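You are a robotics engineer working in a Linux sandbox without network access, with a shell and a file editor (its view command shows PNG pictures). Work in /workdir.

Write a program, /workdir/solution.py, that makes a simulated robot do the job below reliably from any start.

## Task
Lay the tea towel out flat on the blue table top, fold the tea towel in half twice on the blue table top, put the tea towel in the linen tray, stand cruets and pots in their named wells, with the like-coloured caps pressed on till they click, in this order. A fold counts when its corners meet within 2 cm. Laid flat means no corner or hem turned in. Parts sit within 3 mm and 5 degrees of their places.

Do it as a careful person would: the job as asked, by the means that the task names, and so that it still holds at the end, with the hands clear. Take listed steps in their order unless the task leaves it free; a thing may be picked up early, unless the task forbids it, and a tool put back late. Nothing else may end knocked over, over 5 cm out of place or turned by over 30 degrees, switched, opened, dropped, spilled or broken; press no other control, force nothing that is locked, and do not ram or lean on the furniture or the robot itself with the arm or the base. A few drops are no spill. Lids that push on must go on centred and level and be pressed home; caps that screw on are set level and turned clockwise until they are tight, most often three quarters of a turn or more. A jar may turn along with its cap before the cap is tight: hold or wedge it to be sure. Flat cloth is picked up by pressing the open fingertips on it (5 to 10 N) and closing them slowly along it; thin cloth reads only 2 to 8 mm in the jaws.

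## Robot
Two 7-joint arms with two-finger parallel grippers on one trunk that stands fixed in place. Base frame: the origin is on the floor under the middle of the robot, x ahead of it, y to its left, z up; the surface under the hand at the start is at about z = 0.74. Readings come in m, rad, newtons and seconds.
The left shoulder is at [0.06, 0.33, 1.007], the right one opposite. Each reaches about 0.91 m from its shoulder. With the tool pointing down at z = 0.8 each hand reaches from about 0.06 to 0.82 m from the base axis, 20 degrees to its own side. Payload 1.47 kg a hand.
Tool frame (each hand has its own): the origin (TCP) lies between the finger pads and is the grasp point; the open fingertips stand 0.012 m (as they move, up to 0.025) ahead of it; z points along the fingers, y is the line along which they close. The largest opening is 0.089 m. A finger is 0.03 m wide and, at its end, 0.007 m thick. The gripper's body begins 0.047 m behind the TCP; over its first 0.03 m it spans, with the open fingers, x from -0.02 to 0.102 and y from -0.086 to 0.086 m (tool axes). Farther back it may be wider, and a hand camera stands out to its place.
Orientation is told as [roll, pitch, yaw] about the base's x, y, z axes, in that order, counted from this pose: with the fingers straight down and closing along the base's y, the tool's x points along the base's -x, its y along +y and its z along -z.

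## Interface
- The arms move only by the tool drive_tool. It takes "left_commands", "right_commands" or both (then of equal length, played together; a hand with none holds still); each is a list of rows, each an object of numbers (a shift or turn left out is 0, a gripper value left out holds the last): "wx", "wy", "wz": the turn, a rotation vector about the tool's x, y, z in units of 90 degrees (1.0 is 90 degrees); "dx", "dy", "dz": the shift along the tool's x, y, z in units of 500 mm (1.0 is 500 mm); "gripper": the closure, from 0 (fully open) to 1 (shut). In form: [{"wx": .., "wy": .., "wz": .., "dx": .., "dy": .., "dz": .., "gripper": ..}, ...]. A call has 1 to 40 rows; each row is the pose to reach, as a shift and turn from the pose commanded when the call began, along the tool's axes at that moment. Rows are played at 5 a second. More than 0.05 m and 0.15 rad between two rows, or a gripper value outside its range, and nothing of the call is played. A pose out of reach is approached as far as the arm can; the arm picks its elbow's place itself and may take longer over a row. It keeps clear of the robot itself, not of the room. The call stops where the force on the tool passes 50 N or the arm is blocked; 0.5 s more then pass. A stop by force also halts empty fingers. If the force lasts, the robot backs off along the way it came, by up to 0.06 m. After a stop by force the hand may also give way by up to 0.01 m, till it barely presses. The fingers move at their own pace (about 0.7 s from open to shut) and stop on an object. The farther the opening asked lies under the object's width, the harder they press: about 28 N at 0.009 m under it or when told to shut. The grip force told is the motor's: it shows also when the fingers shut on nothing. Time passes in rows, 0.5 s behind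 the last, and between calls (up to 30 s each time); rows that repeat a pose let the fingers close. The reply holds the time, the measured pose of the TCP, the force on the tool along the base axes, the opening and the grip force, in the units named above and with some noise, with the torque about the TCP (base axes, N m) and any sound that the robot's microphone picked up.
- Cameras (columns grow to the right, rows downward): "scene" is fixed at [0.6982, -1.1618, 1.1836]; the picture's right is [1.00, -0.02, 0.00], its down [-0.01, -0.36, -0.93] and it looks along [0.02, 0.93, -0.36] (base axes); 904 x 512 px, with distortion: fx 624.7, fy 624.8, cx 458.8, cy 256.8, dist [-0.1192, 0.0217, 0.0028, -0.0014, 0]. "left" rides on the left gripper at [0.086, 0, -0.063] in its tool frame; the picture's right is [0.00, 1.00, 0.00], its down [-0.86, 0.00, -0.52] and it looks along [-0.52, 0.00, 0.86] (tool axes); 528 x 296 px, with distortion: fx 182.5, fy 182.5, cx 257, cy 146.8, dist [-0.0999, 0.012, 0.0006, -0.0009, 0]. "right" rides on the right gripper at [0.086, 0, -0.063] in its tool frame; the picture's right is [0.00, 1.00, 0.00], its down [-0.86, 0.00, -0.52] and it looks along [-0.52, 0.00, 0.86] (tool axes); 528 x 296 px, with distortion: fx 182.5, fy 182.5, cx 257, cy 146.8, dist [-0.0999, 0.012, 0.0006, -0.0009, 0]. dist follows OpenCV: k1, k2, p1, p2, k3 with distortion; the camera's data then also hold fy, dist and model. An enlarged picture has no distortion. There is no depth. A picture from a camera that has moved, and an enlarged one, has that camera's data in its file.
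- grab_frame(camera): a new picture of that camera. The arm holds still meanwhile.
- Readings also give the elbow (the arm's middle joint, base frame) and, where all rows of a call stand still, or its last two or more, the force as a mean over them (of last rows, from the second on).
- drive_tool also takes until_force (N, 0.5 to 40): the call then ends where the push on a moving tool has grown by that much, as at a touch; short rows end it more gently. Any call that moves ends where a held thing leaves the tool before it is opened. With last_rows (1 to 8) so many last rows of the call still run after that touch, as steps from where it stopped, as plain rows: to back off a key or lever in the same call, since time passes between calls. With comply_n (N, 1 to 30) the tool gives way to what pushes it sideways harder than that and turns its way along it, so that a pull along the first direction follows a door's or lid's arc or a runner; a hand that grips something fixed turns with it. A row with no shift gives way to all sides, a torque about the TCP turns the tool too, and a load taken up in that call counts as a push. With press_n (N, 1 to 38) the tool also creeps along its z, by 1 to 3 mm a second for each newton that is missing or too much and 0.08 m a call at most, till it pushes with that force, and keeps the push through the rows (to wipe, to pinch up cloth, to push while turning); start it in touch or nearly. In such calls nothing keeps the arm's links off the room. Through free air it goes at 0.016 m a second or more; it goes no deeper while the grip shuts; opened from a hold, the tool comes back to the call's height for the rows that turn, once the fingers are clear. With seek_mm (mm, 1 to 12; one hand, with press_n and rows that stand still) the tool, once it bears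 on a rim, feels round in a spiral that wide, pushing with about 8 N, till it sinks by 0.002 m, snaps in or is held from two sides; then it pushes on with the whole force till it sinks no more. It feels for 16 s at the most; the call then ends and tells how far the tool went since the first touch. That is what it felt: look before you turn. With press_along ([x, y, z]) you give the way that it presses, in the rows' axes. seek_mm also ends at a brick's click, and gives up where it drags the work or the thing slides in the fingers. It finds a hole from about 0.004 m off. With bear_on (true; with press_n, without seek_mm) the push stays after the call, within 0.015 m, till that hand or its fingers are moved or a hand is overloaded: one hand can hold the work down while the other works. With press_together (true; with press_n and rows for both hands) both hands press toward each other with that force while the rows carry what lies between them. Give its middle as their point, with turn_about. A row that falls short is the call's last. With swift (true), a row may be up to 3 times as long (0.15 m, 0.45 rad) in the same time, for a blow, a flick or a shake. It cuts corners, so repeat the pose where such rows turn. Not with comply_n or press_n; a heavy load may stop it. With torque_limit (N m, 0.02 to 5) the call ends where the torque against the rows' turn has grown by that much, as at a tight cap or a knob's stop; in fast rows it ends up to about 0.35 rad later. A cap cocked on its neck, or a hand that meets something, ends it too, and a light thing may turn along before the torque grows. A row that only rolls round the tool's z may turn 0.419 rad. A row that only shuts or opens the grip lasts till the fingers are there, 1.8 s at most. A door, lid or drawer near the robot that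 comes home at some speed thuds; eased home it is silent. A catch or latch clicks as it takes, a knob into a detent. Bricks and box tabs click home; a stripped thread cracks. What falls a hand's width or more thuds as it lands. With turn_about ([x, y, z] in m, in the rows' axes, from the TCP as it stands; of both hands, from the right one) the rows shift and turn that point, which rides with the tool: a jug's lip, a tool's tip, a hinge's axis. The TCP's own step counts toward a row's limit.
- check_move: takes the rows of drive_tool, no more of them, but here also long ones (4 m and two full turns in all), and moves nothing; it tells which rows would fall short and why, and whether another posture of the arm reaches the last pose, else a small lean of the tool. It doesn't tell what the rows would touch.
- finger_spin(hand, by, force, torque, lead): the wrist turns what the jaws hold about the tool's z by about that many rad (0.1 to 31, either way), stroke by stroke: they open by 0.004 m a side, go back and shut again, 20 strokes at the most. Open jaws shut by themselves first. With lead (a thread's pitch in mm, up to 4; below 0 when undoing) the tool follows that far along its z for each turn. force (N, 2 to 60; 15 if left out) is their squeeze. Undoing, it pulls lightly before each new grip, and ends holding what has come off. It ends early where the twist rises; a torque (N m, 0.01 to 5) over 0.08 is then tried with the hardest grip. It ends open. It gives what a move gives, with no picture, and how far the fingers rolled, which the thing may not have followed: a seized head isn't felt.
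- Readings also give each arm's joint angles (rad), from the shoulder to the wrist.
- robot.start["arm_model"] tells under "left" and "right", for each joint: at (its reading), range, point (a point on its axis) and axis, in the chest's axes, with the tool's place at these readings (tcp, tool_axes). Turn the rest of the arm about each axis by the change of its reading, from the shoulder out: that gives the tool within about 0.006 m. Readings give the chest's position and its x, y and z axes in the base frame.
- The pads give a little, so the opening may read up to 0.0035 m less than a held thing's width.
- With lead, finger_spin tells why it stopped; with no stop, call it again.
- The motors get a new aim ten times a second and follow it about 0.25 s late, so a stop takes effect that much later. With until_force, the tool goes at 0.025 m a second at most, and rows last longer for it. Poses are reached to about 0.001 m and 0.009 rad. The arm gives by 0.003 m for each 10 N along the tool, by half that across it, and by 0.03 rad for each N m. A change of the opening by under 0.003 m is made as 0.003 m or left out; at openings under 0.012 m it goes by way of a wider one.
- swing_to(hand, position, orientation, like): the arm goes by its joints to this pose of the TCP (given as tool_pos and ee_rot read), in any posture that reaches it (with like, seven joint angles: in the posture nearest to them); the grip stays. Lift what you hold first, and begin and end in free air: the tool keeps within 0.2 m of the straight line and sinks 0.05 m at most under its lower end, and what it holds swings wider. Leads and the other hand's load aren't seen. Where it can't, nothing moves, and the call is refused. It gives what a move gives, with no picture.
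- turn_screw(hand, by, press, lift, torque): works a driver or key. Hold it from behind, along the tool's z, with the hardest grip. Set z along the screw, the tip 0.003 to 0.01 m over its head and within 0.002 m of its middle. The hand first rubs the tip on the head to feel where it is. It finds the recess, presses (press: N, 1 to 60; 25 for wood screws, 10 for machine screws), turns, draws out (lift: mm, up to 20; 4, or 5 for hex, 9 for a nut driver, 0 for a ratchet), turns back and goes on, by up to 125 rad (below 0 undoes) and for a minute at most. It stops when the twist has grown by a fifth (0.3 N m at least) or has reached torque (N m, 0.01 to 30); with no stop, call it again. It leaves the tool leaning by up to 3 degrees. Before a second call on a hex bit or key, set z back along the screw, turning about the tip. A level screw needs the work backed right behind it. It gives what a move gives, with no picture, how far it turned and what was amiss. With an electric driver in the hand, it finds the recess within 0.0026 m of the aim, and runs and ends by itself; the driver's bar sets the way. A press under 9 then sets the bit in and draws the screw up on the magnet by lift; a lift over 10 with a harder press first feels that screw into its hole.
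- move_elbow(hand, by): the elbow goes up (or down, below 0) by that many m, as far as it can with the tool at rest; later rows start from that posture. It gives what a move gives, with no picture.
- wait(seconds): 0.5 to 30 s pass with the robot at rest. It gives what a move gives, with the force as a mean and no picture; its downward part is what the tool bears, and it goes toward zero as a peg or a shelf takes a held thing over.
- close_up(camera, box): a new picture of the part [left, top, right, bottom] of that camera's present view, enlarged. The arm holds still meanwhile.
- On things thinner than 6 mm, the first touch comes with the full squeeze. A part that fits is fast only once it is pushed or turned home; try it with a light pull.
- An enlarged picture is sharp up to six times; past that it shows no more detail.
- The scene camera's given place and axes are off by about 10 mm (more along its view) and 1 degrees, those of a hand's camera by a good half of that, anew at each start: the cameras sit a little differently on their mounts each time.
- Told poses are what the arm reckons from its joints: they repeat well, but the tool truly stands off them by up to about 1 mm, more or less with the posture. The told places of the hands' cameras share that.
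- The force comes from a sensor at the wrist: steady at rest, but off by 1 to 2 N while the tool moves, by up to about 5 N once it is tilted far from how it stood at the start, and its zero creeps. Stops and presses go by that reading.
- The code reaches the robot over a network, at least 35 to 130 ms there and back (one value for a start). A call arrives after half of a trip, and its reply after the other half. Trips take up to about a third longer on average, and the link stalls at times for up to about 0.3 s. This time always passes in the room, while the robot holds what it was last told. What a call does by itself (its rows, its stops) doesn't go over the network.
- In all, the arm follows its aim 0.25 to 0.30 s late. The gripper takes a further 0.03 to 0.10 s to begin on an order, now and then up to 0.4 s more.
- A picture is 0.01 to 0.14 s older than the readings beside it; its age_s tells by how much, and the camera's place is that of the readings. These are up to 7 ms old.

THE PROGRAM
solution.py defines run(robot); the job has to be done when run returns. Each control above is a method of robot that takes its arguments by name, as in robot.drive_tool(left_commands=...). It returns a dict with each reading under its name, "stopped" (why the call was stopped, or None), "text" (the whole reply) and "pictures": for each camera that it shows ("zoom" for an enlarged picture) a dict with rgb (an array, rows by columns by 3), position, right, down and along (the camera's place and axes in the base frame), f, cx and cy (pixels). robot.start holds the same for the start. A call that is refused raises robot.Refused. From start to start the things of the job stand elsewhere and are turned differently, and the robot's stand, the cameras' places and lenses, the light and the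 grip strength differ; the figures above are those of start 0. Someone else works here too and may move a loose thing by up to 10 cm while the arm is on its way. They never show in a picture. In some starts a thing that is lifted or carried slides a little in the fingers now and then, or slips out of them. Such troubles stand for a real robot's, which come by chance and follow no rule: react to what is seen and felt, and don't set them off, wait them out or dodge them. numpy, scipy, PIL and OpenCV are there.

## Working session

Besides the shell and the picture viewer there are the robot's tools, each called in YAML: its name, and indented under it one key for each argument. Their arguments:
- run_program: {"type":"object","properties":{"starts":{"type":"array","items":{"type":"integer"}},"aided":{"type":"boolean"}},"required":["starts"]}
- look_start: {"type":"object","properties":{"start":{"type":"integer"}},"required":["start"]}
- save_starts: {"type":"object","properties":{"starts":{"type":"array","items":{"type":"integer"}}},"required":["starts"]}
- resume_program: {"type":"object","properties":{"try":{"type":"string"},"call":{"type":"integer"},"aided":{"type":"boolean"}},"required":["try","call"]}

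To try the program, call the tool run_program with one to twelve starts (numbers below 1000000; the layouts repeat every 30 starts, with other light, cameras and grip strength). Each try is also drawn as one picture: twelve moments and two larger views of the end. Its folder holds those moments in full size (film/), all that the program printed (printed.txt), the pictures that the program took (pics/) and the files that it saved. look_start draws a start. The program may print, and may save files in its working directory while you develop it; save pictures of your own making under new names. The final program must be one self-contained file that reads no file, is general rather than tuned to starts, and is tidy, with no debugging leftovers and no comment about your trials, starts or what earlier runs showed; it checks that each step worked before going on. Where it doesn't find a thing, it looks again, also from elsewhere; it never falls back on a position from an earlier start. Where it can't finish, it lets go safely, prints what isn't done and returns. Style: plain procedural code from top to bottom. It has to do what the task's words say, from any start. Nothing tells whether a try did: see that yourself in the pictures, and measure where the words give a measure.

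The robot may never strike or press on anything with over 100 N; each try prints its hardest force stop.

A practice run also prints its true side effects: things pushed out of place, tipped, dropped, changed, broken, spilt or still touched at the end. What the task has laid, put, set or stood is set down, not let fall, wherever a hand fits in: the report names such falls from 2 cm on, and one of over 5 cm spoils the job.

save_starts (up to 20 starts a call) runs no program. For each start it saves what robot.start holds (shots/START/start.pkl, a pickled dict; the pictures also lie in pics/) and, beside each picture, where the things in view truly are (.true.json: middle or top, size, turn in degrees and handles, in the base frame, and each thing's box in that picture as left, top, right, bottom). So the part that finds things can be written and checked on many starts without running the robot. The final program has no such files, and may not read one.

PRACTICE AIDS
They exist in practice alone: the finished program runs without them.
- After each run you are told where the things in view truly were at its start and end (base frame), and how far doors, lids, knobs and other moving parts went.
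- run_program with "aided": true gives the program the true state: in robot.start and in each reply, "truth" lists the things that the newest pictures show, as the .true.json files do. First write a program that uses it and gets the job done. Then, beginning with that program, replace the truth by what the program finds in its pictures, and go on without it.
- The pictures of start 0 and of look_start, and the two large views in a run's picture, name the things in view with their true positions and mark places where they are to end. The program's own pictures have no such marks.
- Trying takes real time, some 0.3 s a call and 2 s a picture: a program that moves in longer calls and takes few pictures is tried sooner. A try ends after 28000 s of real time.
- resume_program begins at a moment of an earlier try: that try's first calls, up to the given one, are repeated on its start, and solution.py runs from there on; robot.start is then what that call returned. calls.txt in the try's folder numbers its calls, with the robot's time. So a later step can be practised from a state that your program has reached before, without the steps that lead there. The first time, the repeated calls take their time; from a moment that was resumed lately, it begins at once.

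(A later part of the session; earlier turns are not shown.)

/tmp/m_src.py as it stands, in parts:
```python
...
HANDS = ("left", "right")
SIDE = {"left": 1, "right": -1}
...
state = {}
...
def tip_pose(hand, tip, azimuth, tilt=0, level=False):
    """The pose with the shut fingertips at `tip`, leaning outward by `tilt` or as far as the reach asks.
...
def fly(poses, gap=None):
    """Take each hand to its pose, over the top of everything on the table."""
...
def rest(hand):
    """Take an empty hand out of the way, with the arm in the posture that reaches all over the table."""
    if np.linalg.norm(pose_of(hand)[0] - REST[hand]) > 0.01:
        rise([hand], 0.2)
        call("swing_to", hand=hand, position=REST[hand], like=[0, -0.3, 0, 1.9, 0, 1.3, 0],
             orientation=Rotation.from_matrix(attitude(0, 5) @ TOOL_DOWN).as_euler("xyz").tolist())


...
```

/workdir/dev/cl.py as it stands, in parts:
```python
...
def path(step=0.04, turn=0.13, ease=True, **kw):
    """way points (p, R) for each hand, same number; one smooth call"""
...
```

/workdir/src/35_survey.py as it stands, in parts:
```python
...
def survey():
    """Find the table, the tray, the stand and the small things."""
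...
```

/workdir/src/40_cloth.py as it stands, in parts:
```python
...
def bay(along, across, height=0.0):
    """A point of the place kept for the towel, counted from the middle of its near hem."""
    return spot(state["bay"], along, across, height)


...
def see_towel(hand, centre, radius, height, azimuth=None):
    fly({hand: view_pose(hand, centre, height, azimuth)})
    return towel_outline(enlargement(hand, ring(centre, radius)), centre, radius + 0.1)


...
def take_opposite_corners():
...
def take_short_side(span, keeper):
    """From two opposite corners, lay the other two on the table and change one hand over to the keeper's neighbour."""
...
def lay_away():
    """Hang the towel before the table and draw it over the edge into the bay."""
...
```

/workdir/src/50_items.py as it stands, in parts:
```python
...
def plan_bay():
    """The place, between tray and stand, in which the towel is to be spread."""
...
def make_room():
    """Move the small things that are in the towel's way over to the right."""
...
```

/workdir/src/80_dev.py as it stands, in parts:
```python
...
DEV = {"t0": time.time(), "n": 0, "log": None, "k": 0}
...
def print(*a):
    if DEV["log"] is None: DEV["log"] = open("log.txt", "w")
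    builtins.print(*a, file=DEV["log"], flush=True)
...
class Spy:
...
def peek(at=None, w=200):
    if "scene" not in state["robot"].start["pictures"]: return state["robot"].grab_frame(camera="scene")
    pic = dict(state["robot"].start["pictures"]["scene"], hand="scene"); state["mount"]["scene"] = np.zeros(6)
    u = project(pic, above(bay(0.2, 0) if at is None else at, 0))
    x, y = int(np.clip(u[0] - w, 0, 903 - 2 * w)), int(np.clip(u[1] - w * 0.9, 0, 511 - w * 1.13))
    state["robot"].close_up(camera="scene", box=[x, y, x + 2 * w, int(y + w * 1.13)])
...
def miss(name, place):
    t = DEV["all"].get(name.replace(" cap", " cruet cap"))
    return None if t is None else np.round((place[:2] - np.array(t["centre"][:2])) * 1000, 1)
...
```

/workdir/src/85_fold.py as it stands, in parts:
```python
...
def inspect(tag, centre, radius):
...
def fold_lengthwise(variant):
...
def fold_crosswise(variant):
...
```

```bash
cd /workdir && cat src/40_cloth.py src/85_fold.py src/80_dev.py src/90_exp.py
```

```text
# ---------------------------------------------------------------- the towel: seeing it

TOWEL_LENGTH, TOWEL_WIDTH = 0.48, 0.32
CLOTH_CELL = 0.0015


def bay(along, across, height=0.0):
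    """A point of the place kept for the towel, counted from the middle of its near hem."""
    return spot(state["bay"], along, across, height)


def in_bay(points):
    return local(points, state["bay"])


def towel_outline(picture, centre, radius):
    """The outline of the red and cream cloth on the table, as points in their order round it."""
    colours, seen, grid = flatten(picture, tints(picture), centre, radius, CLOTH_CELL, 0.002)
    red, blue, light = np.moveaxis(colours, -1, 0)
    cloth = seen & (red - blue > 0.25) & (red > 0.1) & (blue < -0.1) & (blue > -0.36 - 0.1 * np.maximum(red - 0.5, 0))
    cloth &= (light > -0.75) | (red > 0.3)
    cloth &= on_table(grid, 0.002)
    checks = cloth & (red > 0.65)
    labels, count = ndimage.label(tidy(cloth, 2))
    shares = ndimage.sum(checks, labels, range(1, count + 1))
    if count == 0 or shares.max() < 100:
        raise Trouble("the towel is not in view")
    mask = (labels == 1 + np.argmax(shares)).astype(np.uint8)
    contour = max(cv2.findContours(mask, cv2.RETR_EXTERNAL, cv2.CHAIN_APPROX_NONE)[0], key=len)[:, 0]
    show(picture, centre, radius, contour)  #dev
    return grid[contour[:, 1], contour[:, 0]]


def see_towel(hand, centre, radius, height, azimuth=None):
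    fly({hand: view_pose(hand, centre, height, azimuth)})
    return towel_outline(enlargement(hand, ring(centre, radius)), centre, radius + 0.1)


def corner_toward(outline, direction):
    """The outline's farthest point in a direction, and the way from there into the cloth."""
    index = int(np.argmax(outline @ direction))
    tip = outline[index]
    arms = []
    for way in (1, -1):
        walk = np.roll(outline, -index, axis=0)[::way]
        arms.append(unit(walk[np.argmax(np.linalg.norm(walk - tip, axis=1) > 0.055)] - tip))
    return tip, unit(arms[0] + arms[1])


# ---------------------------------------------------------------- the towel: handling it

def holds_cloth(hand):
    return gap_of(hand) > 0.0009


def check_holds(*hands):
    for hand in hands:
        if not holds_cloth(hand):
            raise Trouble(f"the {hand} hand has lost the towel")


def jaw_azimuth(line, near):
    """The azimuth, nearest to `near`, at which the jaws close along a line."""
    return near + wrap(bearing(line) + 90 - near, 180)


def squeeze(hands, gap, lift=0.0):
    """Ask for an opening, in rows that stir the hand a little so that they do not wait for the fingers."""
    play({hand: [(raised(pose_of(hand), lift + 0.0001 * (1 + i % 2)), gap if i or not lift else None) for i in range(4)]
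          for hand in hands})


def close_firmly(hands, lift=0.0, force=15):
    """Close on cloth in stages till the grip is this strong, as the cloth gives way bit by bit."""
    for gap in (0.0042, 0.0004, 0.0):
        if hands:
            squeeze(hands, gap, lift)
        hands, lift = [hand for hand in hands if state["reading"][hand + "_grip_force"] < force], 0.0


def pinch(grasps, gap, tilt=0, force=5):
    """Gather the cloth between the fingertips; `grasps` gives each hand (middle, azimuth, drift while closing)."""
    poses = {hand: tip_pose(hand, above(middle, 0), azimuth, tilt, level=True) for hand, (middle, azimuth, _) in grasps.items()}
    poses = {hand: raised(pose, 0.015 * abs(pose[1][2, 0])) for hand, pose in poses.items()}
    travel({hand: [raised(pose, 0.07), raised(pose, 0.002)] for hand, pose in poses.items()}, gap=gap)
    shares = [0, 0, 0] + list(np.linspace(0, 1, 7)[1:]) + [1]
    rows = {}
    for hand, (_, _, drift) in grasps.items():
        position, axes = pose_of(hand)
        rows[hand] = [((position + share * np.append(drift, 0) + 0.0001 * (1 + i % 2) * axes[:, 0], axes),
                       gap + share * (0.011 - gap)) for i, share in enumerate(shares)]
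    play(rows, press_n=force)
    squeeze(list(grasps), 0.0042, 0.0035)
    set_gap(list(grasps), 0)
    return [hand for hand in grasps if not holds_cloth(hand)]


def let_go(hands, height=0.12):
    set_gap(hands, 0.05)
    rise(hands, height)


def pinch_tip(hand, centre, direction, near=0.0, size=(0.05, 0.028)):
    """Find the cloth's corner that points in a direction, and take hold of it."""
    for attempt in range(4):
        outline = see_towel(hand, centre, 0.22, 0.34)
        tip, inward = corner_toward(outline, direction)
        print("tip", tip, inward)  #dev
        middle = tip + (size[1] + 0.006 * attempt) * inward
        if not pinch({hand: (middle, jaw_azimuth(inward, near), np.zeros(2))}, size[0] + 0.008 * attempt):
            return
        let_go([hand])
        centre = tip
    raise Trouble("the towel's corner could not be pinched")


def pull_taut(longest):
    """Move the hands apart till the cloth between them pulls; gives its length."""
    line = unit(tip_of("left") - tip_of("right"))
    span = np.linalg.norm(tip_of("left") - tip_of("right"))
    if span < longest:
        travel({hand: [(pose_of(hand)[0] + SIDE[hand] * line * (longest - span) / 2, pose_of(hand)[1])] for hand in HANDS},
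               until_force=2.0)
    check_holds(*HANDS)
    span = np.linalg.norm(tip_of("left") - tip_of("right"))
    print("span", span)  #dev
    return span


def level_route(span, stations):
    """Routes for both hands, `span` apart across the bay, through stations (along, height)."""
    return {hand: [(bay(along, SIDE[hand] * span / 2, height), azimuth_of(hand)) for along, height in stations] for hand in HANDS}


def hook(hand):
    """Where the hand holds the towel up for the other one."""
    return np.array([0.52, 0.09 * SIDE[hand], 1.52])


def pointing(toward, tilt):
    """Tool axes with the fingers raised toward an azimuth and the camera underneath."""
    return lean(tilt, toward) @ attitude(toward + 180)


def side_view(hand, point, offset):
    """The pose from which the camera looks level at a point, from `offset` degrees off the arm's own direction."""
    toward = -90 * SIDE[hand]
    axes = pointing(toward + offset / 2, 90 - CAMERA_PITCH)
    return point - 0.28 * np.append(heading(toward + offset), 0) - axes @ CAMERA_IN_TOOL, axes


def hanging_cloth(picture):
    """Where a level view shows the towel's stripes against the walls, and where their dark red crossings."""
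    colours = log_colours(picture["rgb"])
    colours -= np.median(colours[90:190, 140:380].reshape(-1, 3), axis=0)
    red, blue = colours[..., 0], colours[..., 1]
    reddish = (red > 0.07) & (blue > -0.07 - 0.1 * red) & (blue < 0.2)
    stripes = tidy(reddish & (red + 0.7 * blue > 0.13), 1)
    labels, count = ndimage.label(cv2.dilate(stripes.astype(np.uint8), disc(5)))
    stripes &= ndimage.maximum(np.indices(labels.shape)[0], labels, range(count + 1))[labels] > 140
    stripes = ndimage.binary_dilation(stripes, iterations=14, mask=reddish & (red + 0.7 * blue > 0.08))
    return cv2.dilate(cv2.morphologyEx(stripes.astype(np.uint8), cv2.MORPH_CLOSE, disc(12)), disc(2)), stripes & (red > 0.55)


def lowest_point(pictures, plumb):
    """The lowest point near a plumb line that is cloth in all the pictures.

    A pale corner hardly shows against the wall, so it is taken to reach a little lower than its stripes."""
    steps = np.arange(-0.15, 0.151, 0.004)
    points = np.stack(np.meshgrid(plumb[0] + steps, plumb[1] + steps, np.arange(0.9, 1.36, 0.004)), axis=-1).reshape(-1, 3)
    masks = [hanging_cloth(picture) for picture in pictures]
    for picture, (cloth, _) in zip(pictures, masks):
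        pixels = np.round(project(picture, points)).astype(int)
        seen = np.all((pixels >= 0) & (pixels < cloth.shape[::-1]), axis=1)
        points = points[seen][cloth[pixels[seen, 1], pixels[seen, 0]] > 0]
    if len(points) < 50:
        raise Trouble("the hanging towel is not in view")
    low = np.sort(points[:, 2])[3]
    tip = np.append(np.median(points[points[:, 2] < low + 0.015, :2], axis=0), low)
    for picture, (_, crossings) in zip(pictures, masks):
        if np.any(np.linalg.norm(np.argwhere(crossings)[:, ::-1] - project(picture, tip), axis=1) < 6):
            return tip
    return tip - [0, 0, 0.016]


def find_lowest_corner(holder):
    """Look at the hanging towel from the side, lower it to a handy height and look again."""
    hand, plumb = OTHER[holder], hook(holder)

    def look(point, offsets):
        pictures = []
        for offset in offsets:
            travel({hand: [side_view(hand, point, offset)]})
            pictures.append(snapshot(hand))
        DEV.setdefault("shots", []).extend(dict(p, truth=DEV["truth"], plumb=plumb) for p in pictures)  #dev
        return lowest_point(pictures, plumb)

    corner = look(np.append(plumb[:2], 1.14), (-25, 25))
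    if corner[2] > 1.05:
        carry({holder: [(plumb - [0, 0, corner[2] - 1.02], azimuth_of(holder))]})
    corner = look(np.array([np.clip(corner[0], 0.47, 0.54), np.clip(corner[1], plumb[1] - 0.03, plumb[1] + 0.03), 1.035]), (28, 0, -28))
    true = min(next(t for t in DEV["truth"] if t["name"] == "tea towel")["own_corners"], key=lambda c: c[2])  #dev
    print("LOW", corner - true, "true", np.array(true) - plumb)  #dev
    return corner


def take_lowest_corner(holder):
    """Hang the towel from one hand and take its lowest corner with the other; gives the length between them."""
    taker = OTHER[holder]
    spin = {hand: 90 * SIDE[hand] for hand in HANDS}
    carry({holder: [(above(tip_of(holder), max(0.2, tip_of(holder)[2] - TABLE_Z)), azimuth_of(holder)), (hook(holder), spin[holder])],
           taker: [(np.array([0.45, 0.28 * SIDE[taker], 1.15]), spin[taker])]})
    check_holds(holder)
    corner = find_lowest_corner(holder)
    axes = pointing(-spin[taker], 85)
    grasp = corner + [0, 0, 0.016]
    travel({taker: [(grasp - 0.11 * axes[:, 2], axes), (grasp, axes)]}, gap=FULL_GAP)
    squeeze([taker], 0.0042)
    set_gap([taker], 0)
    check_holds(*HANDS)
    length = np.linalg.norm(tip_of("left") - tip_of("right"))
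    travel({hand: [tip_pose(hand, bay(0.15, SIDE[hand] * (length - 0.01) / 2, 0.45), spin[hand])] for hand in HANDS})
    return pull_taut(0.62)


def take_opposite_corners():
    pinch_tip("right", state["heap"].mean(axis=0), heading(-115))
    holder = "right"
    for turn in range(4):
        span = take_lowest_corner(holder)
        loose, holder = holder, OTHER[holder]
        if span > 0.51:
            return span, holder
        carry({holder: [(hook(holder), 90 * SIDE[holder])],
               loose: [(hook(holder) + [0, 0.45 * span * SIDE[loose], -0.7 * span], 90 * SIDE[loose])]})
        set_gap([loose], FULL_GAP)
    raise Trouble("the towel's opposite corners were not found")


def take_short_side(span, keeper):
    """From two opposite corners, lay the other two on the table and change one hand over to the keeper's neighbour."""
    changer, side, yaw = OTHER[keeper], SIDE[keeper], state["bay"][1]
    carry(level_route(span - 0.025, [(0.03, 0.33), (0.22, 0.14), (0.30, 0.11)]), step=0.03)
    carry({changer: [(bay(0.30, -0.12 * side, 0.04), azimuth_of(changer))]})
    let_go([changer], 0.2)
    pinch_tip(changer, bay(0.14, 0.05 * side), heading(yaw + 145 * side), yaw - 20 * side, DEV["size"])
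    carry({keeper: [(bay(0.25, 0.18 * side, 0.25), yaw + 45 * side), (bay(0.1, 0.11 * side, 0.52), yaw)],
           changer: [(bay(0.12, -0.02 * side, 0.25), azimuth_of(changer)), (bay(0.1, -0.11 * side, 0.52), yaw)]})


def lay_away():
    """Hang the towel before the table and draw it over the edge into the bay."""
    span = pull_taut(0.33) - 0.006
    origin, yaw = state["bay"]
    start = origin - heading(yaw) * (origin[0] - state["table"][0][0] + 0.06) / heading(yaw)[0]
    carry({hand: [(above(start + [0, SIDE[hand] * span / 2], height), yaw) for height in (0.52, 0.38)] for hand in HANDS})
    peek(start)  #dev
    carry(level_route(span, [(0.15, 0.22), (0.38, 0.06), (0.46, 0.012)]), step=0.03)
    check_holds(*HANDS)
    let_go(HANDS, 0.2)


def true_corners():
    return np.array(next(t for t in DEV["truth"] if t["name"] == "tea towel")["own_corners"])[:, :2]


def inspect(tag, centre, radius):
    yaw = state["bay"][1]
    rest("right"); fly({"left": view_pose("left", centre, 0.45, yaw + 70)})
    picture = enlargement("left", ring(centre, radius))
    DEV.setdefault("shots", []).append(dict(picture, truth=DEV["truth"], tag=tag, blue=state["blue"]["left"], bay=state["bay"], table=state["table"]))
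    pickle.dump(DEV["shots"], open("shots.pkl", "wb"))
    print("LOOK", tag, np.round(in_bay(true_corners()) * 1000).astype(int).tolist(), next(t for t in DEV["truth"] if t["name"] == "tea towel")["lies_open"])
    return towel_outline(picture, centre, radius)


def fold_lengthwise(variant):
    yaw = state["bay"][1]
    true = true_corners()
    index = {(hand, end): np.argmax(true @ heading(yaw + SIDE[hand] * angle)) for hand in HANDS for end, angle in (("near", 135), ("far", 45))}
    near = {hand: true[index[hand, "near"]] for hand in HANDS}
    across = unit(near["left"] - near["right"])
    along = np.array([across[1], -across[0]])
    grasps, inset = {}, {}
    for hand in HANDS:
        inward = -SIDE[hand] * across
        if variant == 1:
            grasps[hand] = (near[hand] + 0.028 * inward + 0.013 * along, bearing(along), 0.015 * inward)
            inset[hand] = (0.043, 0.013)
        else:
            grasps[hand] = (near[hand] + 0.018 * inward + 0.026 * along, bearing(along) + 90 * SIDE[hand], np.zeros(2))
            inset[hand] = (0.018, 0.026)
    if pinch(grasps, 0.042):
        raise Trouble("a near corner was missed")
    span = distance(tip_of("left"), tip_of("right"))
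    crease = in_bay(np.array([max(state["table"][0][0] + 0.04, 0.42), state["bay"][0][1]]))[0]
    offset = in_bay((tip_of("left") + tip_of("right")) / 2)[1]
    carry({hand: [(bay(a, offset + SIDE[hand] * span / 2, h), azimuth_of(hand)) for a, h in ((0.03, 0.1), (crease - 0.085, 0.22), (crease + 0.1, 0.13))] for hand in HANDS}, step=0.03)
    for hand in HANDS:
        DEV["shots"].append(dict(snapshot(hand), truth=DEV["truth"], tag="mid", blue=state["blue"][hand], bay=state["bay"], table=state["table"]))
    true = true_corners()
    far = {hand: true[index[hand, "far"]] for hand in HANDS}
    across = unit(far["left"] - far["right"])
    along = np.array([across[1], -across[0]])
    middle = (far["left"] + far["right"]) / 2 - inset["left"][1] * along
    carry({hand: [(above(middle + SIDE[hand] * across * span / 2 - back * along, h), azimuth_of(hand)) for back, h in ((0.04, 0.045), (0.0, 0.012))] for hand in HANDS}, step=0.025)
    peek()
    let_go(HANDS, 0.15)
    DEV["pairs"] = index
    true = true_corners()
    print("MISS1", [np.round(1000 * (in_bay(true[index[hand, "near"]]) - in_bay(true[index[hand, "far"]]))) for hand in HANDS])


def fold_crosswise(variant):
    yaw = state["bay"][1]
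    true, index = true_corners(), DEV["pairs"]
    far = {hand: (true[index[hand, "far"]] + true[index[hand, "near"]]) / 2 for hand in HANDS}
    across = unit(far["left"] - far["right"])
    along = np.array([across[1], -across[0]])
    width = distance(far["left"], far["right"])
    spots = {"left": far["right"] - 0.022 * along, "right": far["right"] - 0.215 * along}
    inset = {1: 0.026, 2: 0.014, 3: 0.035}[variant]
    for hand in ("right", "left"):
        if pinch({hand: (spots[hand] + inset * across, bearing(along), np.zeros(2))}, 0.045 if variant < 3 else 0.06, 25 * (hand == "right"), 9 if variant == 3 else 6):
            raise Trouble("a side corner was missed")
    length = width - 2 * inset
    travel({hand: [tip_pose(hand, above(spots[hand] + (inset + share * length) * across, h), bearing(along), 25 * (hand == "right"), level=True)
                   for share, h in ((0.1, 0.04), (0.5, 0.115), (0.85, 0.05), (1, 0.016))] for hand in HANDS}, step=0.025)
    peek()
    set_gap(HANDS, 0.05)
    travel({hand: [raised(pose_of(hand), 0.12)] for hand in HANDS})

import time, builtins, pickle
DEV = {"t0": time.time(), "n": 0, "log": None, "k": 0}
np.set_printoptions(precision=3, suppress=True, linewidth=200)
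def print(*a):
    if DEV["log"] is None: DEV["log"] = open("log.txt", "w")
    builtins.print(*a, file=DEV["log"], flush=True)
IDS = {(0.54, 0.03, 1.03): 0, (0.44, 0.16, 1.02): 1, (0.46, 0.05, 0.99): 2, (0.38, 0.07, 1.06): 3, (0.46, 0.02, 1.06): 4, (0.45, 0.09, 0.99): 5, (0.46, 0.2, 0.99): 6, (0.45, 0.11, 0.99): 7, (0.36, 0.14, 1.09): 8, (0.5, 0.08, 0.98): 9, (0.51, 0.1, 1.03): 10, (0.38, 0.07, 1.09): 11, (0.39, 0.03, 1.08): 12, (0.44, 0.14, 1.06): 13, (0.44, 0.15, 1.02): 14, (0.46, -0.0, 1.01): 15, (0.39, 0.05, 1.06): 16, (0.39, 0.06, 1.07): 17, (0.46, 0.07, 1.03): 18, (0.39, 0.05, 1.08): 19, (0.49, 0.1, 1.01): 20, (0.44, 0.14, 0.99): 21, (0.58, 0.22, 0.99): 22, (0.44, 0.16, 1.03): 23, (0.39, 0.03, 1.05): 24, (0.39, 0.05, 1.09): 25, (0.49, 0.1, 1.04): 26, (0.46, 0.04, 0.99): 27, (0.45, 0.09, 1.03): 28, (0.46, 0.02, 1.05): 29}
class Spy:
    def __init__(self, robot):
        self.robot = robot; self.start = robot.start; self.Refused = robot.Refused
        DEV["all"] = {t["name"] + "_top" * ("top" in t): t for t in robot.start.get("truth", [])}; DEV["truth"] = list(DEV["all"].values())
        if "left_tool_pos" in robot.start:
            DEV["id"] = min(IDS.items(), key=lambda kv: np.linalg.norm(np.array(kv[0]) - robot.start["left_tool_pos"]))[1]
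    def __getattr__(self, name):
        def go(**kw):
            import inspect
            who = [f.function for f in inspect.stack()[1:7] if f.function not in ("call", "play", "travel", "carry", "go", "run", "<module>")][:2]
            r = getattr(self.robot, name)(**kw); DEV["n"] += 1
            o = "%d %s" % (DEV["n"], "<".join(who))
            if "left_tool_pos" in r:
                o += " t%.0f/%.0f" % (r["t"], time.time() - DEV["t0"])
                for h in HANDS:
                    if h + "_commands" in kw or kw.get("hand") == h:
                        o += " %s%s F%s g%.1f/%.0f" % (h[0].upper(), np.round(np.array(r[h + "_tool_pos"]) * 1000).astype(int).tolist(), np.round(r[h + "_force"]).astype(int).tolist(), r[h + "_finger_gap"] * 1000, r[h + "_grip_force"])
                        if DEV.get("joints") or (h == "left" and r["left_elbow"][1] > 0.36): o += " E%s J%s" % (np.round(np.array(r[h + "_elbow"]) * 1000).astype(int).tolist(), np.round(np.degrees(r[h + "_joint angles"])).astype(int).tolist())
                if r["stopped"]: o += " STOP " + r["stopped"][:90]
                for l in r["text"].split("\n"):
                    if "out of reach" in l or "heard" in l: o += " !!" + l[:170]
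                for t in r.get("truth") or []:
                    if t["name"] == "tea towel" and "bay" in state and DEV.get("cloth"):
                        c = np.array(t["own_corners"]); c = np.c_[in_bay(c), c[:, 2] - TABLE_Z]
                        o += " C%s o%.2f" % (np.round(c * 1000).astype(int).tolist(), t["lies_open"])
                print(o.replace(", ", ","))
            if r.get("truth"):
                DEV["all"].update({t["name"] + "_top" * ("top" in t): t for t in r["truth"]}); DEV["truth"] = list(DEV["all"].values())
            return r
        return go
def peek(at=None, w=200):
    if "scene" not in state["robot"].start["pictures"]: return state["robot"].grab_frame(camera="scene")
    pic = dict(state["robot"].start["pictures"]["scene"], hand="scene"); state["mount"]["scene"] = np.zeros(6)
    u = project(pic, above(bay(0.2, 0) if at is None else at, 0))
    x, y = int(np.clip(u[0] - w, 0, 903 - 2 * w)), int(np.clip(u[1] - w * 0.9, 0, 511 - w * 1.13))
    state["robot"].close_up(camera="scene", box=[x, y, x + 2 * w, int(y + w * 1.13)])
def show(picture, centre, radius, contour):
    im = flatten(picture, picture["rgb"], centre, radius, CLOTH_CELL, 0.002)[0][..., ::-1].copy()
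    im[contour[:, 1], contour[:, 0]] = (0, 255, 0)
    for t in DEV.get("truth", []):
        if t["name"] == "tea towel":
            for i, c in enumerate(t["own_corners"]):
                p = (int((centre[1] + radius - c[1]) / CLOTH_CELL), int((centre[0] + radius - c[0]) / CLOTH_CELL))
                cv2.circle(im, p, 3, (0, 255, 255), 1); cv2.putText(im, str(i), p, 0, 0.5, (0, 255, 255))
    cv2.imwrite("o%03d.png" % DEV["n"], im)
def miss(name, place):
    t = DEV["all"].get(name.replace(" cap", " cruet cap"))
    return None if t is None else np.round((place[:2] - np.array(t["centre"][:2])) * 1000, 1)
def report(tag):
    print("TRUTH", tag, " ".join("%s%s/%s" % (n[:3], np.round(np.array(t["centre"]) * 1000).astype(int).tolist(), t.get("tilt")) for n, t in DEV["all"].items() if "cruet" in n or "pot" in n).replace(", ", ","))
def run(robot):
    state.update(robot=Spy(robot), reading=robot.start, mount={hand: np.zeros(6) for hand in HANDS}, things={}, heap=[], wells=None)
    try:
        rest("right"); rest("left")
        survey()
        print("SURVEY", {n[:3]: miss(n, p).tolist() for n, p in state["things"].items()}, miss("linen tray", state["tray"][0]), miss("wooden cruet stand", state["stand"][0]), state["table"][0], DEV["all"]["blue table top_top"]["top"])
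        plan_bay()
        print("BAY", state["bay"])
        rest("left")
        state["heap"] = see_towel("right", bay(0.2, 0), 0.3, 0.45)[::4]
        fill_stand()
        report("end")
    except (Trouble, robot.Refused) as trouble:
        print("TROUBLE", trouble)
        peek(tip_of("right"), 120)
        report("trouble")
    pickle.dump(DEV.get("shots"), open("shots.pkl", "wb"))
```

```bash
cd /workdir && cat src/50_items.py
```

```text
# ---------------------------------------------------------------- cruets, pots and caps: planning

WELL_FLOOR = 0.007
CAP_SEAT = 0.09
CAP_FOR = {"oil cruet": "green cap", "vinegar cruet": "purple cap"}


def hand_points(gap):
    """Points on the fingers, the gripper's body and its camera, in the tool's axes."""
    fingers = [(x, side * (gap / 2 + out), z) for z, thick in ((0.025, 0.007), (0.005, 0.012), (-0.015, 0.02), (-0.035, 0.035))
               for out in (0, thick) for x in (-0.015, 0, 0.015) for side in (-1, 1)]
    body = [(x, y, z) for x, z in ((-0.02, -0.047), (0.02, -0.047), (-0.038, -0.08), (-0.045, -0.13))
            for y in np.linspace(-0.075, 0.075, 7)]
    camera = [(x, y, -0.047) for x in (0.05, 0.075, 0.102) for y in (-0.025, 0, 0.025)]
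    return np.array(fingers + body + camera)


def room_for(points, skipped):
    """How far points stay from the stand, the tray, a heaped towel and the small things that are not skipped."""
    heights = points[:, 2] - TABLE_Z
    gaps = [np.maximum(clear_of(points, state[kind], size), heights - height)
            for kind, size, height in (("stand", STAND_SIZE, STAND_HEIGHT - 0.006), ("tray", TRAY_SIZE, TRAY_HEIGHT))]
    if len(state["heap"]):
        gaps.append(np.maximum(np.linalg.norm(points[:, None, :2] - state["heap"], axis=-1).min(axis=1), heights - 0.03) + 0.003)
    for name, place in state["things"].items():
        shape, apart = SHAPE[name], np.linalg.norm(points[:, :2] - place, axis=1)
        if name not in skipped:
            gaps += [np.maximum(apart - shape["radius"], heights - shape["shoulder"] - 0.01),
                     np.maximum(apart - CAP["radius"], heights - shape["height"] - 0.009)]
    return float(np.min(gaps))


def grasp_pose(name, foot, azimuth, tilt):
    """The pose in which the hand holds a thing whose foot is at this point."""
    axes, angle = attitude(azimuth, tilt), math.radians(tilt)
    height = SHAPE[name]["grip"] + 0.01 * math.cos(angle) + 0.015 * math.sin(angle)
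    return foot + [0, 0, height] - (FINGERTIP - 0.01) * axes[:, 2], axes


def open_gap(name):
    return 2 * SHAPE[name]["radius"] + 0.016


def plan_move(name, goal):
    """The lean with which to move a thing, and the azimuths at which to take it and to set it down."""
    points = hand_points(open_gap(name))

    def best_side(foot, tilt):
        options = [(-1.0, 0)]
        for azimuth in range(-120, 121, 15):
            pose = grasp_pose(name, foot, azimuth, tilt)
            if not (too_far("right", pose) or too_far("right", raised(pose, 0.12)) or too_near("right", pose)):
                room = min(room_for(pose[0] + points @ pose[1].T, [name]), 0.01)
                options.append((room - 1e-5 * abs(azimuth - outward("right", foot)), azimuth))
        return max(options)

    plans = [(tilt, best_side(above(state["things"][name], 0), tilt), best_side(goal, tilt)) for tilt in range(0, 51, 10)]
    tilt, taking, setting = max(plans, key=lambda plan: min(plan[1][0], plan[2][0]) - 5e-5 * plan[0])
    print("PLAN", name, tilt, np.round(taking[0] * 1000), taking[1], np.round(setting[0] * 1000), setting[1])  #dev
    if min(taking[0], setting[0]) < -0.006:
        raise Trouble(f"there is no room to move the {name}")
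    return tilt, taking[1], setting[1]


def carrying_way(name, start, end):
    """Poses that take a held thing from over one pose to over another, no higher than what lies between asks."""
    foot = ring(state["things"][name], SHAPE[name]["radius"] + 0.004)
    points = np.vstack([hand_points(2 * SHAPE[name]["radius"]), (foot - start[0]) @ start[1]])
    for lift in np.arange(0.02, 0.15, 0.01):
        way = [raised(pose, max(start[0][2] + lift, end[0][2] + 0.035) - pose[0][2]) for pose in (start, end)]
        poses = [between(*way, share) for share in np.linspace(0, 1, 30)]
        if room_for(np.vstack([position + points @ axes.T for position, axes in poses]), [name]) > 0.014:
            break
    return way


# ---------------------------------------------------------------- cruets, pots and caps: handling

def holds(name):
    return abs(gap_of("right") - 2 * SHAPE[name]["radius"] + 0.001) < 0.005


def locate(name):
    """Find a thing that is no longer where it was."""
    state["things"][name] = search("right", name, lambda views: find_upright(views, name), [snapshot("right")])


def pick(name, goal):
    """Take hold of a thing in a way that suits its goal; gives the pose that sets it down there."""
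    for _ in range(5):
        tilt, taking, setting = plan_move(name, goal)
        fly({"right": raised(grasp_pose(name, above(state["things"][name], 0), taking, tilt), 0.08)}, gap=open_gap(name))
        place = measure(close_view("right", name, state["things"][name]), name)
        print("SEEN", name, None if place is None else miss(name, place))  #dev
        if place is None:
            locate(name)
            continue
        shifted, state["things"][name] = distance(place, state["things"][name]), place
        if shifted > 0.008:
            continue
        pose = grasp_pose(name, above(place, 0), taking, tilt)
        travel({"right": [raised(pose, SHAPE[name]["height"] - SHAPE[name]["grip"] + 0.01)]})
        if not travel({"right": [pose]}, step=0.005, until_force=5):
            play({"right": [(pose, 2 * SHAPE[name]["radius"] + 0.004)] * 2})
            set_gap(["right"], 2 * SHAPE[name]["radius"] - 0.01)
            if holds(name):
                return grasp_pose(name, goal, setting, tilt)
            set_gap(["right"], open_gap(name) + 0.01)
    raise Trouble(f"the {name} could not be picked up")


def lower_till_touch(pose):
    """Sink gently to a little under a pose; gives how far above it the hand met something."""
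    travel({"right": [raised(pose, height_over(pose)), raised(pose, -0.006)]}, step=0.0022, until_force=4)
    return height_over(pose)


def height_over(pose):
    return pose_of("right")[0][2] - pose[0][2]


def press_down(force, rows=3, **options):
    """Push straight down with a force; true if a click was heard."""
    pose = pose_of("right")
    heard = str(play({"right": [(pose, None)] * rows}, press_n=force, press_along=(-pose[1][2]).tolist(), **options).get("heard"))
    return "snap" in heard or "click" in heard


def contact_point(height):
    """Where, at this height, the held thing bears when it is pressed down lightly, told from force and torque."""
    free = call("wait", seconds=0.5)
    press_down(7, 5)
    force, torque = [np.subtract(state["reading"][key], free[key]) for key in ("right_mean force", "right_ft_torque")]
    position = pose_of("right")[0]
    drop = TABLE_Z + height - position[2]
    print("FEEL", force, torque)  #dev
    return position[:2] + np.array([drop * force[0] - torque[1], drop * force[1] + torque[0]]) / max(force[2], 1.0)


def work_in(end, goal, rim, sense):
    """Lower a held thing into its seat; where it bears on the rim, shift it (`sense` 1: toward the contact) and try again."""
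    height = lower_till_touch(end)
    print("TOUCH", round(height * 1000, 1))  #dev
    for _ in range(4):
        if height < 0.008:
            return True
        if DEV["id"] in (0, 10, 26):  #dev
            press_down(8, 8, comply_n=1)  #dev
            print("COMPLY", (pose_of("right")[0] - end[0]) * 1000, state["reading"]["right_force"])  #dev
            height = height_over(end)  #dev
            if height < 0.008: return True  #dev
        side = contact_point(rim) - goal[:2]
        shift = np.append(sense * 0.0012 * unit(side), 0)
        travel({"right": [raised(pose_of("right"), 0.004)]})
        end, goal = (end[0] + shift, end[1]), goal + shift
        height = lower_till_touch(end)
        print("NUDGE", side * 1000, round(height * 1000, 1))  #dev
    if height > 0.008:
        press_down(10, seek_mm=6)
        print("SEEK", [l for l in state["reading"]["text"].split("\n") if not l.startswith(("left", "right", "chest", "t:", "truth"))], (pose_of("right")[0] - end[0]) * 1000)  #dev
    return height_over(end) < 0.008


def release(name):
    play({"right": [(raised(pose_of("right"), 0.001), open_gap(name) - 0.006)] * 4})
    travel({"right": [raised(pose_of("right"), SHAPE[name]["height"] - SHAPE[name]["grip"] + 0.015)]}, step=0.03)


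def bring(name, goal):
    """Pick a thing up and carry it to just over its goal; gives the pose that sets it down there."""
    for _ in range(4):
        end = pick(name, goal)
        way = carrying_way(name, pose_of("right"), end)
        try:
            for poses, step in ((way[:1], 0.012), (way[1:] + [raised(end, 0.028)], 0.035)):
                travel({"right": poses}, step=step)
                if not holds(name):
                    raise Slipped
            state["things"][name] = goal[:2]
            return end
        except Slipped:
            print("SLIP", name, gap_of("right"), pose_of("right")[0], way[0][0])  #dev
            if gap_of("right") > 2 * SHAPE[name]["radius"] - 0.009:
                lower_till_touch(raised(pose_of("right"), TABLE_Z - goal[2] - height_over(end)))
            set_gap(["right"], open_gap(name) + 0.01)
            rise(["right"], SAFE_HEIGHT)
            snapshot("right"); report("slip")  #dev
    raise Trouble(f"the {name} keeps slipping out of the fingers")


def move_on_table(name, place):
    lower_till_touch(bring(name, above(place, 0)))
    release(name)


def well(name, height=0.0):
    return spot(state["stand"], *state["wells"][name], height)


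def locate_stand():
    """Measure the stand from above and read which well is which; gives the picture."""
    for _ in range(4):
        centre = state["stand"][0]
        fly({"right": view_pose("right", centre, 0.28)}, gap=FULL_GAP)
        picture = enlargement("right", ring(centre, 0.125, STAND_HEIGHT))
        DEV.setdefault("shots", []).append(dict(picture, tag="stand", truth=DEV.get("truth"), mount=state["mount"], blue=state["blue"]))  #dev
        rough = state["stand"] if state["wells"] else find_stand([picture])
        if rough is not None:
            if not state["wells"]:
                rough, state["wells"] = read_labels(picture, fit_stand(picture, rough)[0])
            place, sharpness = fit_stand(picture, rough)
            print("STAND", miss("wooden cruet stand", place[0]), round(sharpness, 2), round(place[1], 1))  #dev
            if sharpness > 0.25:
                state["stand"] = place
                return picture
        state["wells"] = None
        state["stand"] = search("right", "cruet stand", find_stand, [snapshot("right")])
    raise Trouble("the cruet stand could not be measured")


def stand_in_well(name):
    goal = well(name, WELL_FLOOR)
    if not work_in(bring(name, goal), goal, STAND_HEIGHT, -1):
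        print("NOT IN")  #dev
    release(name)


def put_cap_on(cruet):
    name, goal = CAP_FOR[cruet], well(cruet, WELL_FLOOR + CAP_SEAT)
    end = bring(name, goal)
    if not work_in(end, goal, WELL_FLOOR + CRUET["height"], 1):
        raise Trouble(f"the {name} does not go on")
    for force in (21, 26):
        clicked = press_down(force, 6)
        print("PRESS", force, clicked, round(height_over(end) * 1000, 1))  #dev
        if clicked:
            break
    release(name)


def fill_stand():
    """Stand the pots and cruets in their wells, the farther one of each pair first, and cap the cruets."""
    rest("left")
    locate_stand()
    for pair in (("salt pot", "pepper pot"), ("oil cruet", "vinegar cruet")):
        for name in sorted(pair, key=lambda name: -distance(well(name), SHOULDER["right"])):
            stand_in_well(name)
            locate_stand()
    for cruet in CAP_FOR:
        put_cap_on(cruet)
        locate_stand()


# ---------------------------------------------------------------- making room for the towel

def plan_bay():
    """The place, between tray and stand, in which the towel is to be spread."""
    others = [rectangle(state[kind][0], size, state[kind][1]) for kind, size in (("tray", TRAY_SIZE), ("stand", STAND_SIZE))]

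    def merit(place):
        outline = rectangle(place[0] + TOWEL_LENGTH / 2 * heading(place[1]), (TOWEL_LENGTH, TOWEL_WIDTH), place[1])
        room = [separation(outline, other) for other in others]
        reach = max(distance(outline[3], SHOULDER["left"]), distance(outline[2], SHOULDER["right"]))
        return min(*room, 0.04) + 0.1 * min(*room, 0.08) - 0.001 * abs(place[1]) - 0.02 * abs(place[0][1]) - max(0.0, reach - 0.88)

    front = max(state["table"][0][0] + 0.025, 0.31)
    state["bay"] = max(((np.array([front + TOWEL_WIDTH / 2 * abs(heading(yaw)[1]), y]), yaw)
                        for yaw in range(-16, 17, 4) for y in np.arange(-0.2, 0.2, 0.01)), key=merit)


def out_of_the_way(name, places):
    """By how much a thing standing at these places would be out of the way of the work on the towel."""
    margin = {0.02: 0.06, 0.06: 0.085, 0.102: 0.16}[SHAPE[name]["height"]]
    room = clear_of(places, (bay(0.2, 0)[:2], state["bay"][1]), (0.7, TOWEL_WIDTH))
    return np.minimum(room, np.linalg.norm(places[:, None] - state["heap"], axis=-1).min(axis=1) + 0.02) - margin


def make_room():
    """Move the small things that are in the towel's way over to the right."""
    for name in sorted(SHAPE, key=lambda name: (-SHAPE[name]["height"], state["things"][name][1])):
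        here = state["things"][name]
        if out_of_the_way(name, here[None])[0] < -0.01:
            places = table_points(0.01, 0.04)
            reach = np.linalg.norm(places - SHOULDER["right"][:2], axis=1)
            places = places[(reach > 0.3) & (reach < 0.72) & (places[:, 1] < bay(0.2, 0)[1])]
            apart = np.min([np.linalg.norm(places - place, axis=1) - 0.07 for other, place in state["things"].items() if other != name]
                           + [clear_of(places, state["stand"], STAND_SIZE) - 0.055], axis=0)
            merit = 2 * np.minimum(apart, 0) + np.minimum(out_of_the_way(name, places), 0) + 0.1 * np.minimum(apart, 0.03)
            move_on_table(name, places[np.argmax(merit - 0.02 * np.linalg.norm(places - here, axis=1))])
```

```bash
cd /workdir && cat build.py lg.py om.py && cat t/fake.py | head -80 && ls runs | tail -12
```

```text
import sys,re
# usage: build.py [final] parts...
a=sys.argv[1:]; final=a[0]=='final'
if final: a=a[1:]
import glob
t=''.join(open(glob.glob(f'/workdir/src/{p}*.py')[0]).read() for p in a)
if final: t=''.join(l for l in t.splitlines(True) if not l.rstrip().endswith('#dev'))
compile(t,'solution.py','exec'); open('/workdir/solution.py','w').write(t); print(len(t.splitlines()),'lines')
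import sys,re,glob
# lg.py regex run-glob [width]
w=int(sys.argv[3]) if len(sys.argv)>3 else 150
for d in sorted(glob.glob('runs/'+sys.argv[2])):
    print('#',d[5:])
    for l in open(d+'/log.txt'):
        if re.search(sys.argv[1],l):
            l=re.sub(r'STOP stopped in row \d+ \((\w)\w+ hand\): the force on the tool changed.*?( C\[|$)',r'TOUCH\1\2',l.rstrip()); l=re.sub(r'<\w+','',l)
            print(' ',l[:w])
import sys,cv2,numpy as np,glob
# om.py cols size run-dirs/files : square montage of outline pictures
cols=int(sys.argv[1]); w=int(sys.argv[2]); ims=[]
fs=[f for a in sys.argv[3:] for f in (sorted(glob.glob(a+'/o*.png')) if not a.endswith('.png') else [a])]
for f in fs:
    im=cv2.imread(f); nz=np.argwhere(im.sum(2)>0); (a,b),(c,d)=nz.min(0),nz.max(0)+1; im=im[a:c,b:d]
    s=w/max(im.shape[:2]); im=cv2.resize(im,None,fx=s,fy=s,interpolation=cv2.INTER_AREA)[:w,:w]
    im=np.clip(im.astype(float)*min(2,200/np.percentile(im,97)),0,255).astype(np.uint8)
    o=np.zeros((w,w,3),np.uint8); o[:im.shape[0],:im.shape[1]]=im
    cv2.putText(o,f.split('start')[-1][:-4],(3,12),0,0.45,(0,255,255),1); ims.append(o)
while len(ims)%cols: ims.append(np.zeros_like(ims[0]))
cv2.imwrite('/workdir/v.png',np.vstack([np.hstack(ims[i:i+cols]) for i in range(0,len(ims),cols)]))
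# kinematic stand-in for the robot: checks row limits and catches coding slips
import pickle,sys,numpy as np,importlib.util,json
from scipy.spatial.transform import Rotation as Rot
sys.path.insert(0,'/workdir')
D=np.diag([-1.,1,-1])
class Fake:
    class Refused(Exception): pass
    def __init__(s,n):
        from lay import truth
        s.start=pickle.load(open(f'/workdir/shots/{n}/start.pkl','rb')); s.start['truth']=list(truth(n).values()); s.r=dict(s.start); s.r.pop('truth')
    def P(s,h): return np.array(s.r[h+'_tool_pos']),Rot.from_euler('xyz',s.r[h+'_ee_rot']).as_matrix()@D
    def put(s,h,p,R): s.r[h+'_tool_pos']=list(p); s.r[h+'_ee_rot']=list(Rot.from_matrix(R@D).as_euler('xyz'))
    def swing_to(s,hand,position,orientation,like): s.r[hand+'_tool_pos']=position; s.r[hand+'_ee_rot']=orientation; return dict(s.r)
    def wait(s,seconds): return dict(s.r)
    def drive_tool(s,**k):
        for h in('left','right'):
            if h+'_commands' not in k: continue
            p0,R0=s.P(h); p,R=p0,R0; rows=k[h+'_commands']; assert 1<=len(rows)<=40; json.dumps(k)
            for w in rows:
                q=p0+R0@[w.get(a,0)*.5 for a in('dx','dy','dz')]; Q=R0@Rot.from_rotvec([w.get(a,0)*np.pi/2 for a in('wx','wy','wz')]).as_matrix()
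                assert np.linalg.norm(q-p)<=.05 and Rot.from_matrix(R.T@Q).magnitude()<=.15,(np.linalg.norm(q-p),Rot.from_matrix(R.T@Q).magnitude())
                p,R=q,Q
                if 'gripper' in w: s.r[h+'_finger_gap']=max(.002,.089*(1-w['gripper']))
                if s.mod.np.linalg.norm(s.mod.wrist_offset(h,(p,R)))>.635 and not getattr(s,'far',0): s.far=1; print('FAR',h,p)
            s.put(h,p,R)
        s.r['t']+=.5+.2*len(rows)
        return dict(s.r)
    def grab_frame(s,camera): return dict(pictures={camera:s.start['pictures'][camera]})
    def close_up(s,camera,box): return dict(pictures={'zoom':s.start['pictures'][camera]})
def load():
    sp=importlib.util.spec_from_file_location('sol','/workdir/solution.py'); m=importlib.util.module_from_spec(sp); sp.loader.exec_module(m); return m
if __name__=='__main__':
  import os; os.chdir('/tmp')
  for n in map(int,sys.argv[1:]):
    m=load(); f=Fake(n); f.mod=m
    def outl(pic,c,r):
        R=m.rectangle(m.bay(.24,0),(.48,.32),m.state['bay'][1]) if r>.3 else m.rectangle(np.array(c),(.1,.1),45)
        return np.concatenate([np.linspace(a,b,100) for a,b in zip(R,np.roll(R,-1,0))])
    m.towel_outline=outl
    m.lowest_point=lambda P,p: m.tip_of('left' if p[1]>0 else 'right')+[0.05,0.02,-0.3 if f.r['t']<25 else -0.54] # hang
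    m.true_corners=lambda: m.rectangle(m.bay(.24,0),(.48,.32),m.state['bay'][1]); m.DEV['truth']=f.start['truth']; m.peek=lambda *a:0
    m.run(f); print(n,open('log.txt').read().splitlines()[0],'t',f.r['t'],[l for l in open('log.txt') if 'TROUBLE' in l])
020_start10
020_start12
020_start17
020_start26
020_start5
021_start12
022_start0
022_start10
022_start12
022_start17
022_start26
022_start5
```

```bash
cd /workdir && cp src/90_exp.py dev/90_exp_items.py && cat > src/90_exp.py <<'EOF'
def run(robot):
    state.update(robot=Spy(robot), reading=robot.start, mount={hand: np.zeros(6) for hand in HANDS}, things={}, heap=[], wells=None)
    k = {0: 0, 1: 1, 2: 2, 3: 3, 4: 4, 5: 5, 6: 6, 7: 7, 8: 8, 9: 9, 10: 10, 11: 11}.get(DEV["id"], DEV["id"])
    DEV["size"] = ((0.05, 0.028), (0.04, 0.02), (0.032, 0.014))[k % 3]
    try:
        rest("right"); rest("left")
        survey()
        print("SURVEY", {n[:3]: miss(n, p).tolist() for n, p in state["things"].items()})
        plan_bay()
        print("BAY", state["bay"])
        rest("left")
        state["heap"] = see_towel("right", bay(0.2, 0), 0.3, 0.45)[::4]
        try:
            make_room()
        except Trouble as trouble:
            print("ROOM", trouble)
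        DEV["cloth"] = 1
        print("STAGE flatten", DEV["size"])
        take_short_side(*take_opposite_corners())
        state["heap"] = []
        lay_away()
        inspect("flat", bay(0.24, 0), 0.33)
        print("STAGE fold1", 1 + k // 3 % 2)
        fly({hand: tip_pose(hand, bay(0.05, SIDE[hand] * 0.15, 0.14), state["bay"][1]) for hand in HANDS})
        fold_lengthwise(1 + k // 3 % 2)
        inspect("half", bay(0.33, 0), 0.28)
        print("STAGE fold2", 1 + (k + k // 3) % 3)
        fly({"left": tip_pose("left", bay(0.42, 0.0, 0.14), state["bay"][1]), "right": tip_pose("right", bay(0.2, -0.17, 0.14), state["bay"][1])})
        fold_crosswise(1 + (k + k // 3) % 3)
        inspect("quarter", bay(0.35, 0.05), 0.25)
    except (Trouble, robot.Refused) as trouble:
        print("TROUBLE", trouble)
        peek()
    pickle.dump(DEV.get("shots"), open("shots.pkl", "wb"))
EOF
python3 build.py 10 20 30 35 40 50 80 85 90 && python3 - <<'EOF'
import sys; sys.path.insert(0,'/workdir/t')
from ld import *
help(load)
EOF
cat t/ld.py
```

```text
1434 lines
Help on function load in module ld:

load(*parts)

# load the sources as a module without touching solution.py
import glob,types,pickle,sys,numpy as np
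sys.path.insert(0,'/workdir')
from lay import truth
def load(*parts):
    m=types.ModuleType('m'); t=''.join(open(glob.glob(f'/workdir/src/{p}*.py')[0]).read() for p in parts)
    m.DEV={}; m.show=lambda *a:0
    open('/tmp/m_src.py','w').write(t); exec(compile(t,'/tmp/m_src.py','exec'),m.__dict__); m.state['mount']={h:np.zeros(6) for h in m.HANDS}; return m
SETS=[('009',s) for s in (0,3,4,5,7,8,10,12,17,24,26,29)]+[('011',s) for s in range(12)]
def shots(r,s): return [dict({'gap':.089},**p) for p in pickle.load(open(f'/workdir/runs/{r}_start{s}/shots.pkl','rb'))]
def mounts():
    return pickle.load(open('/workdir/t/mounts.pkl','rb'))
np.set_printoptions(precision=1,suppress=True,linewidth=200)
```

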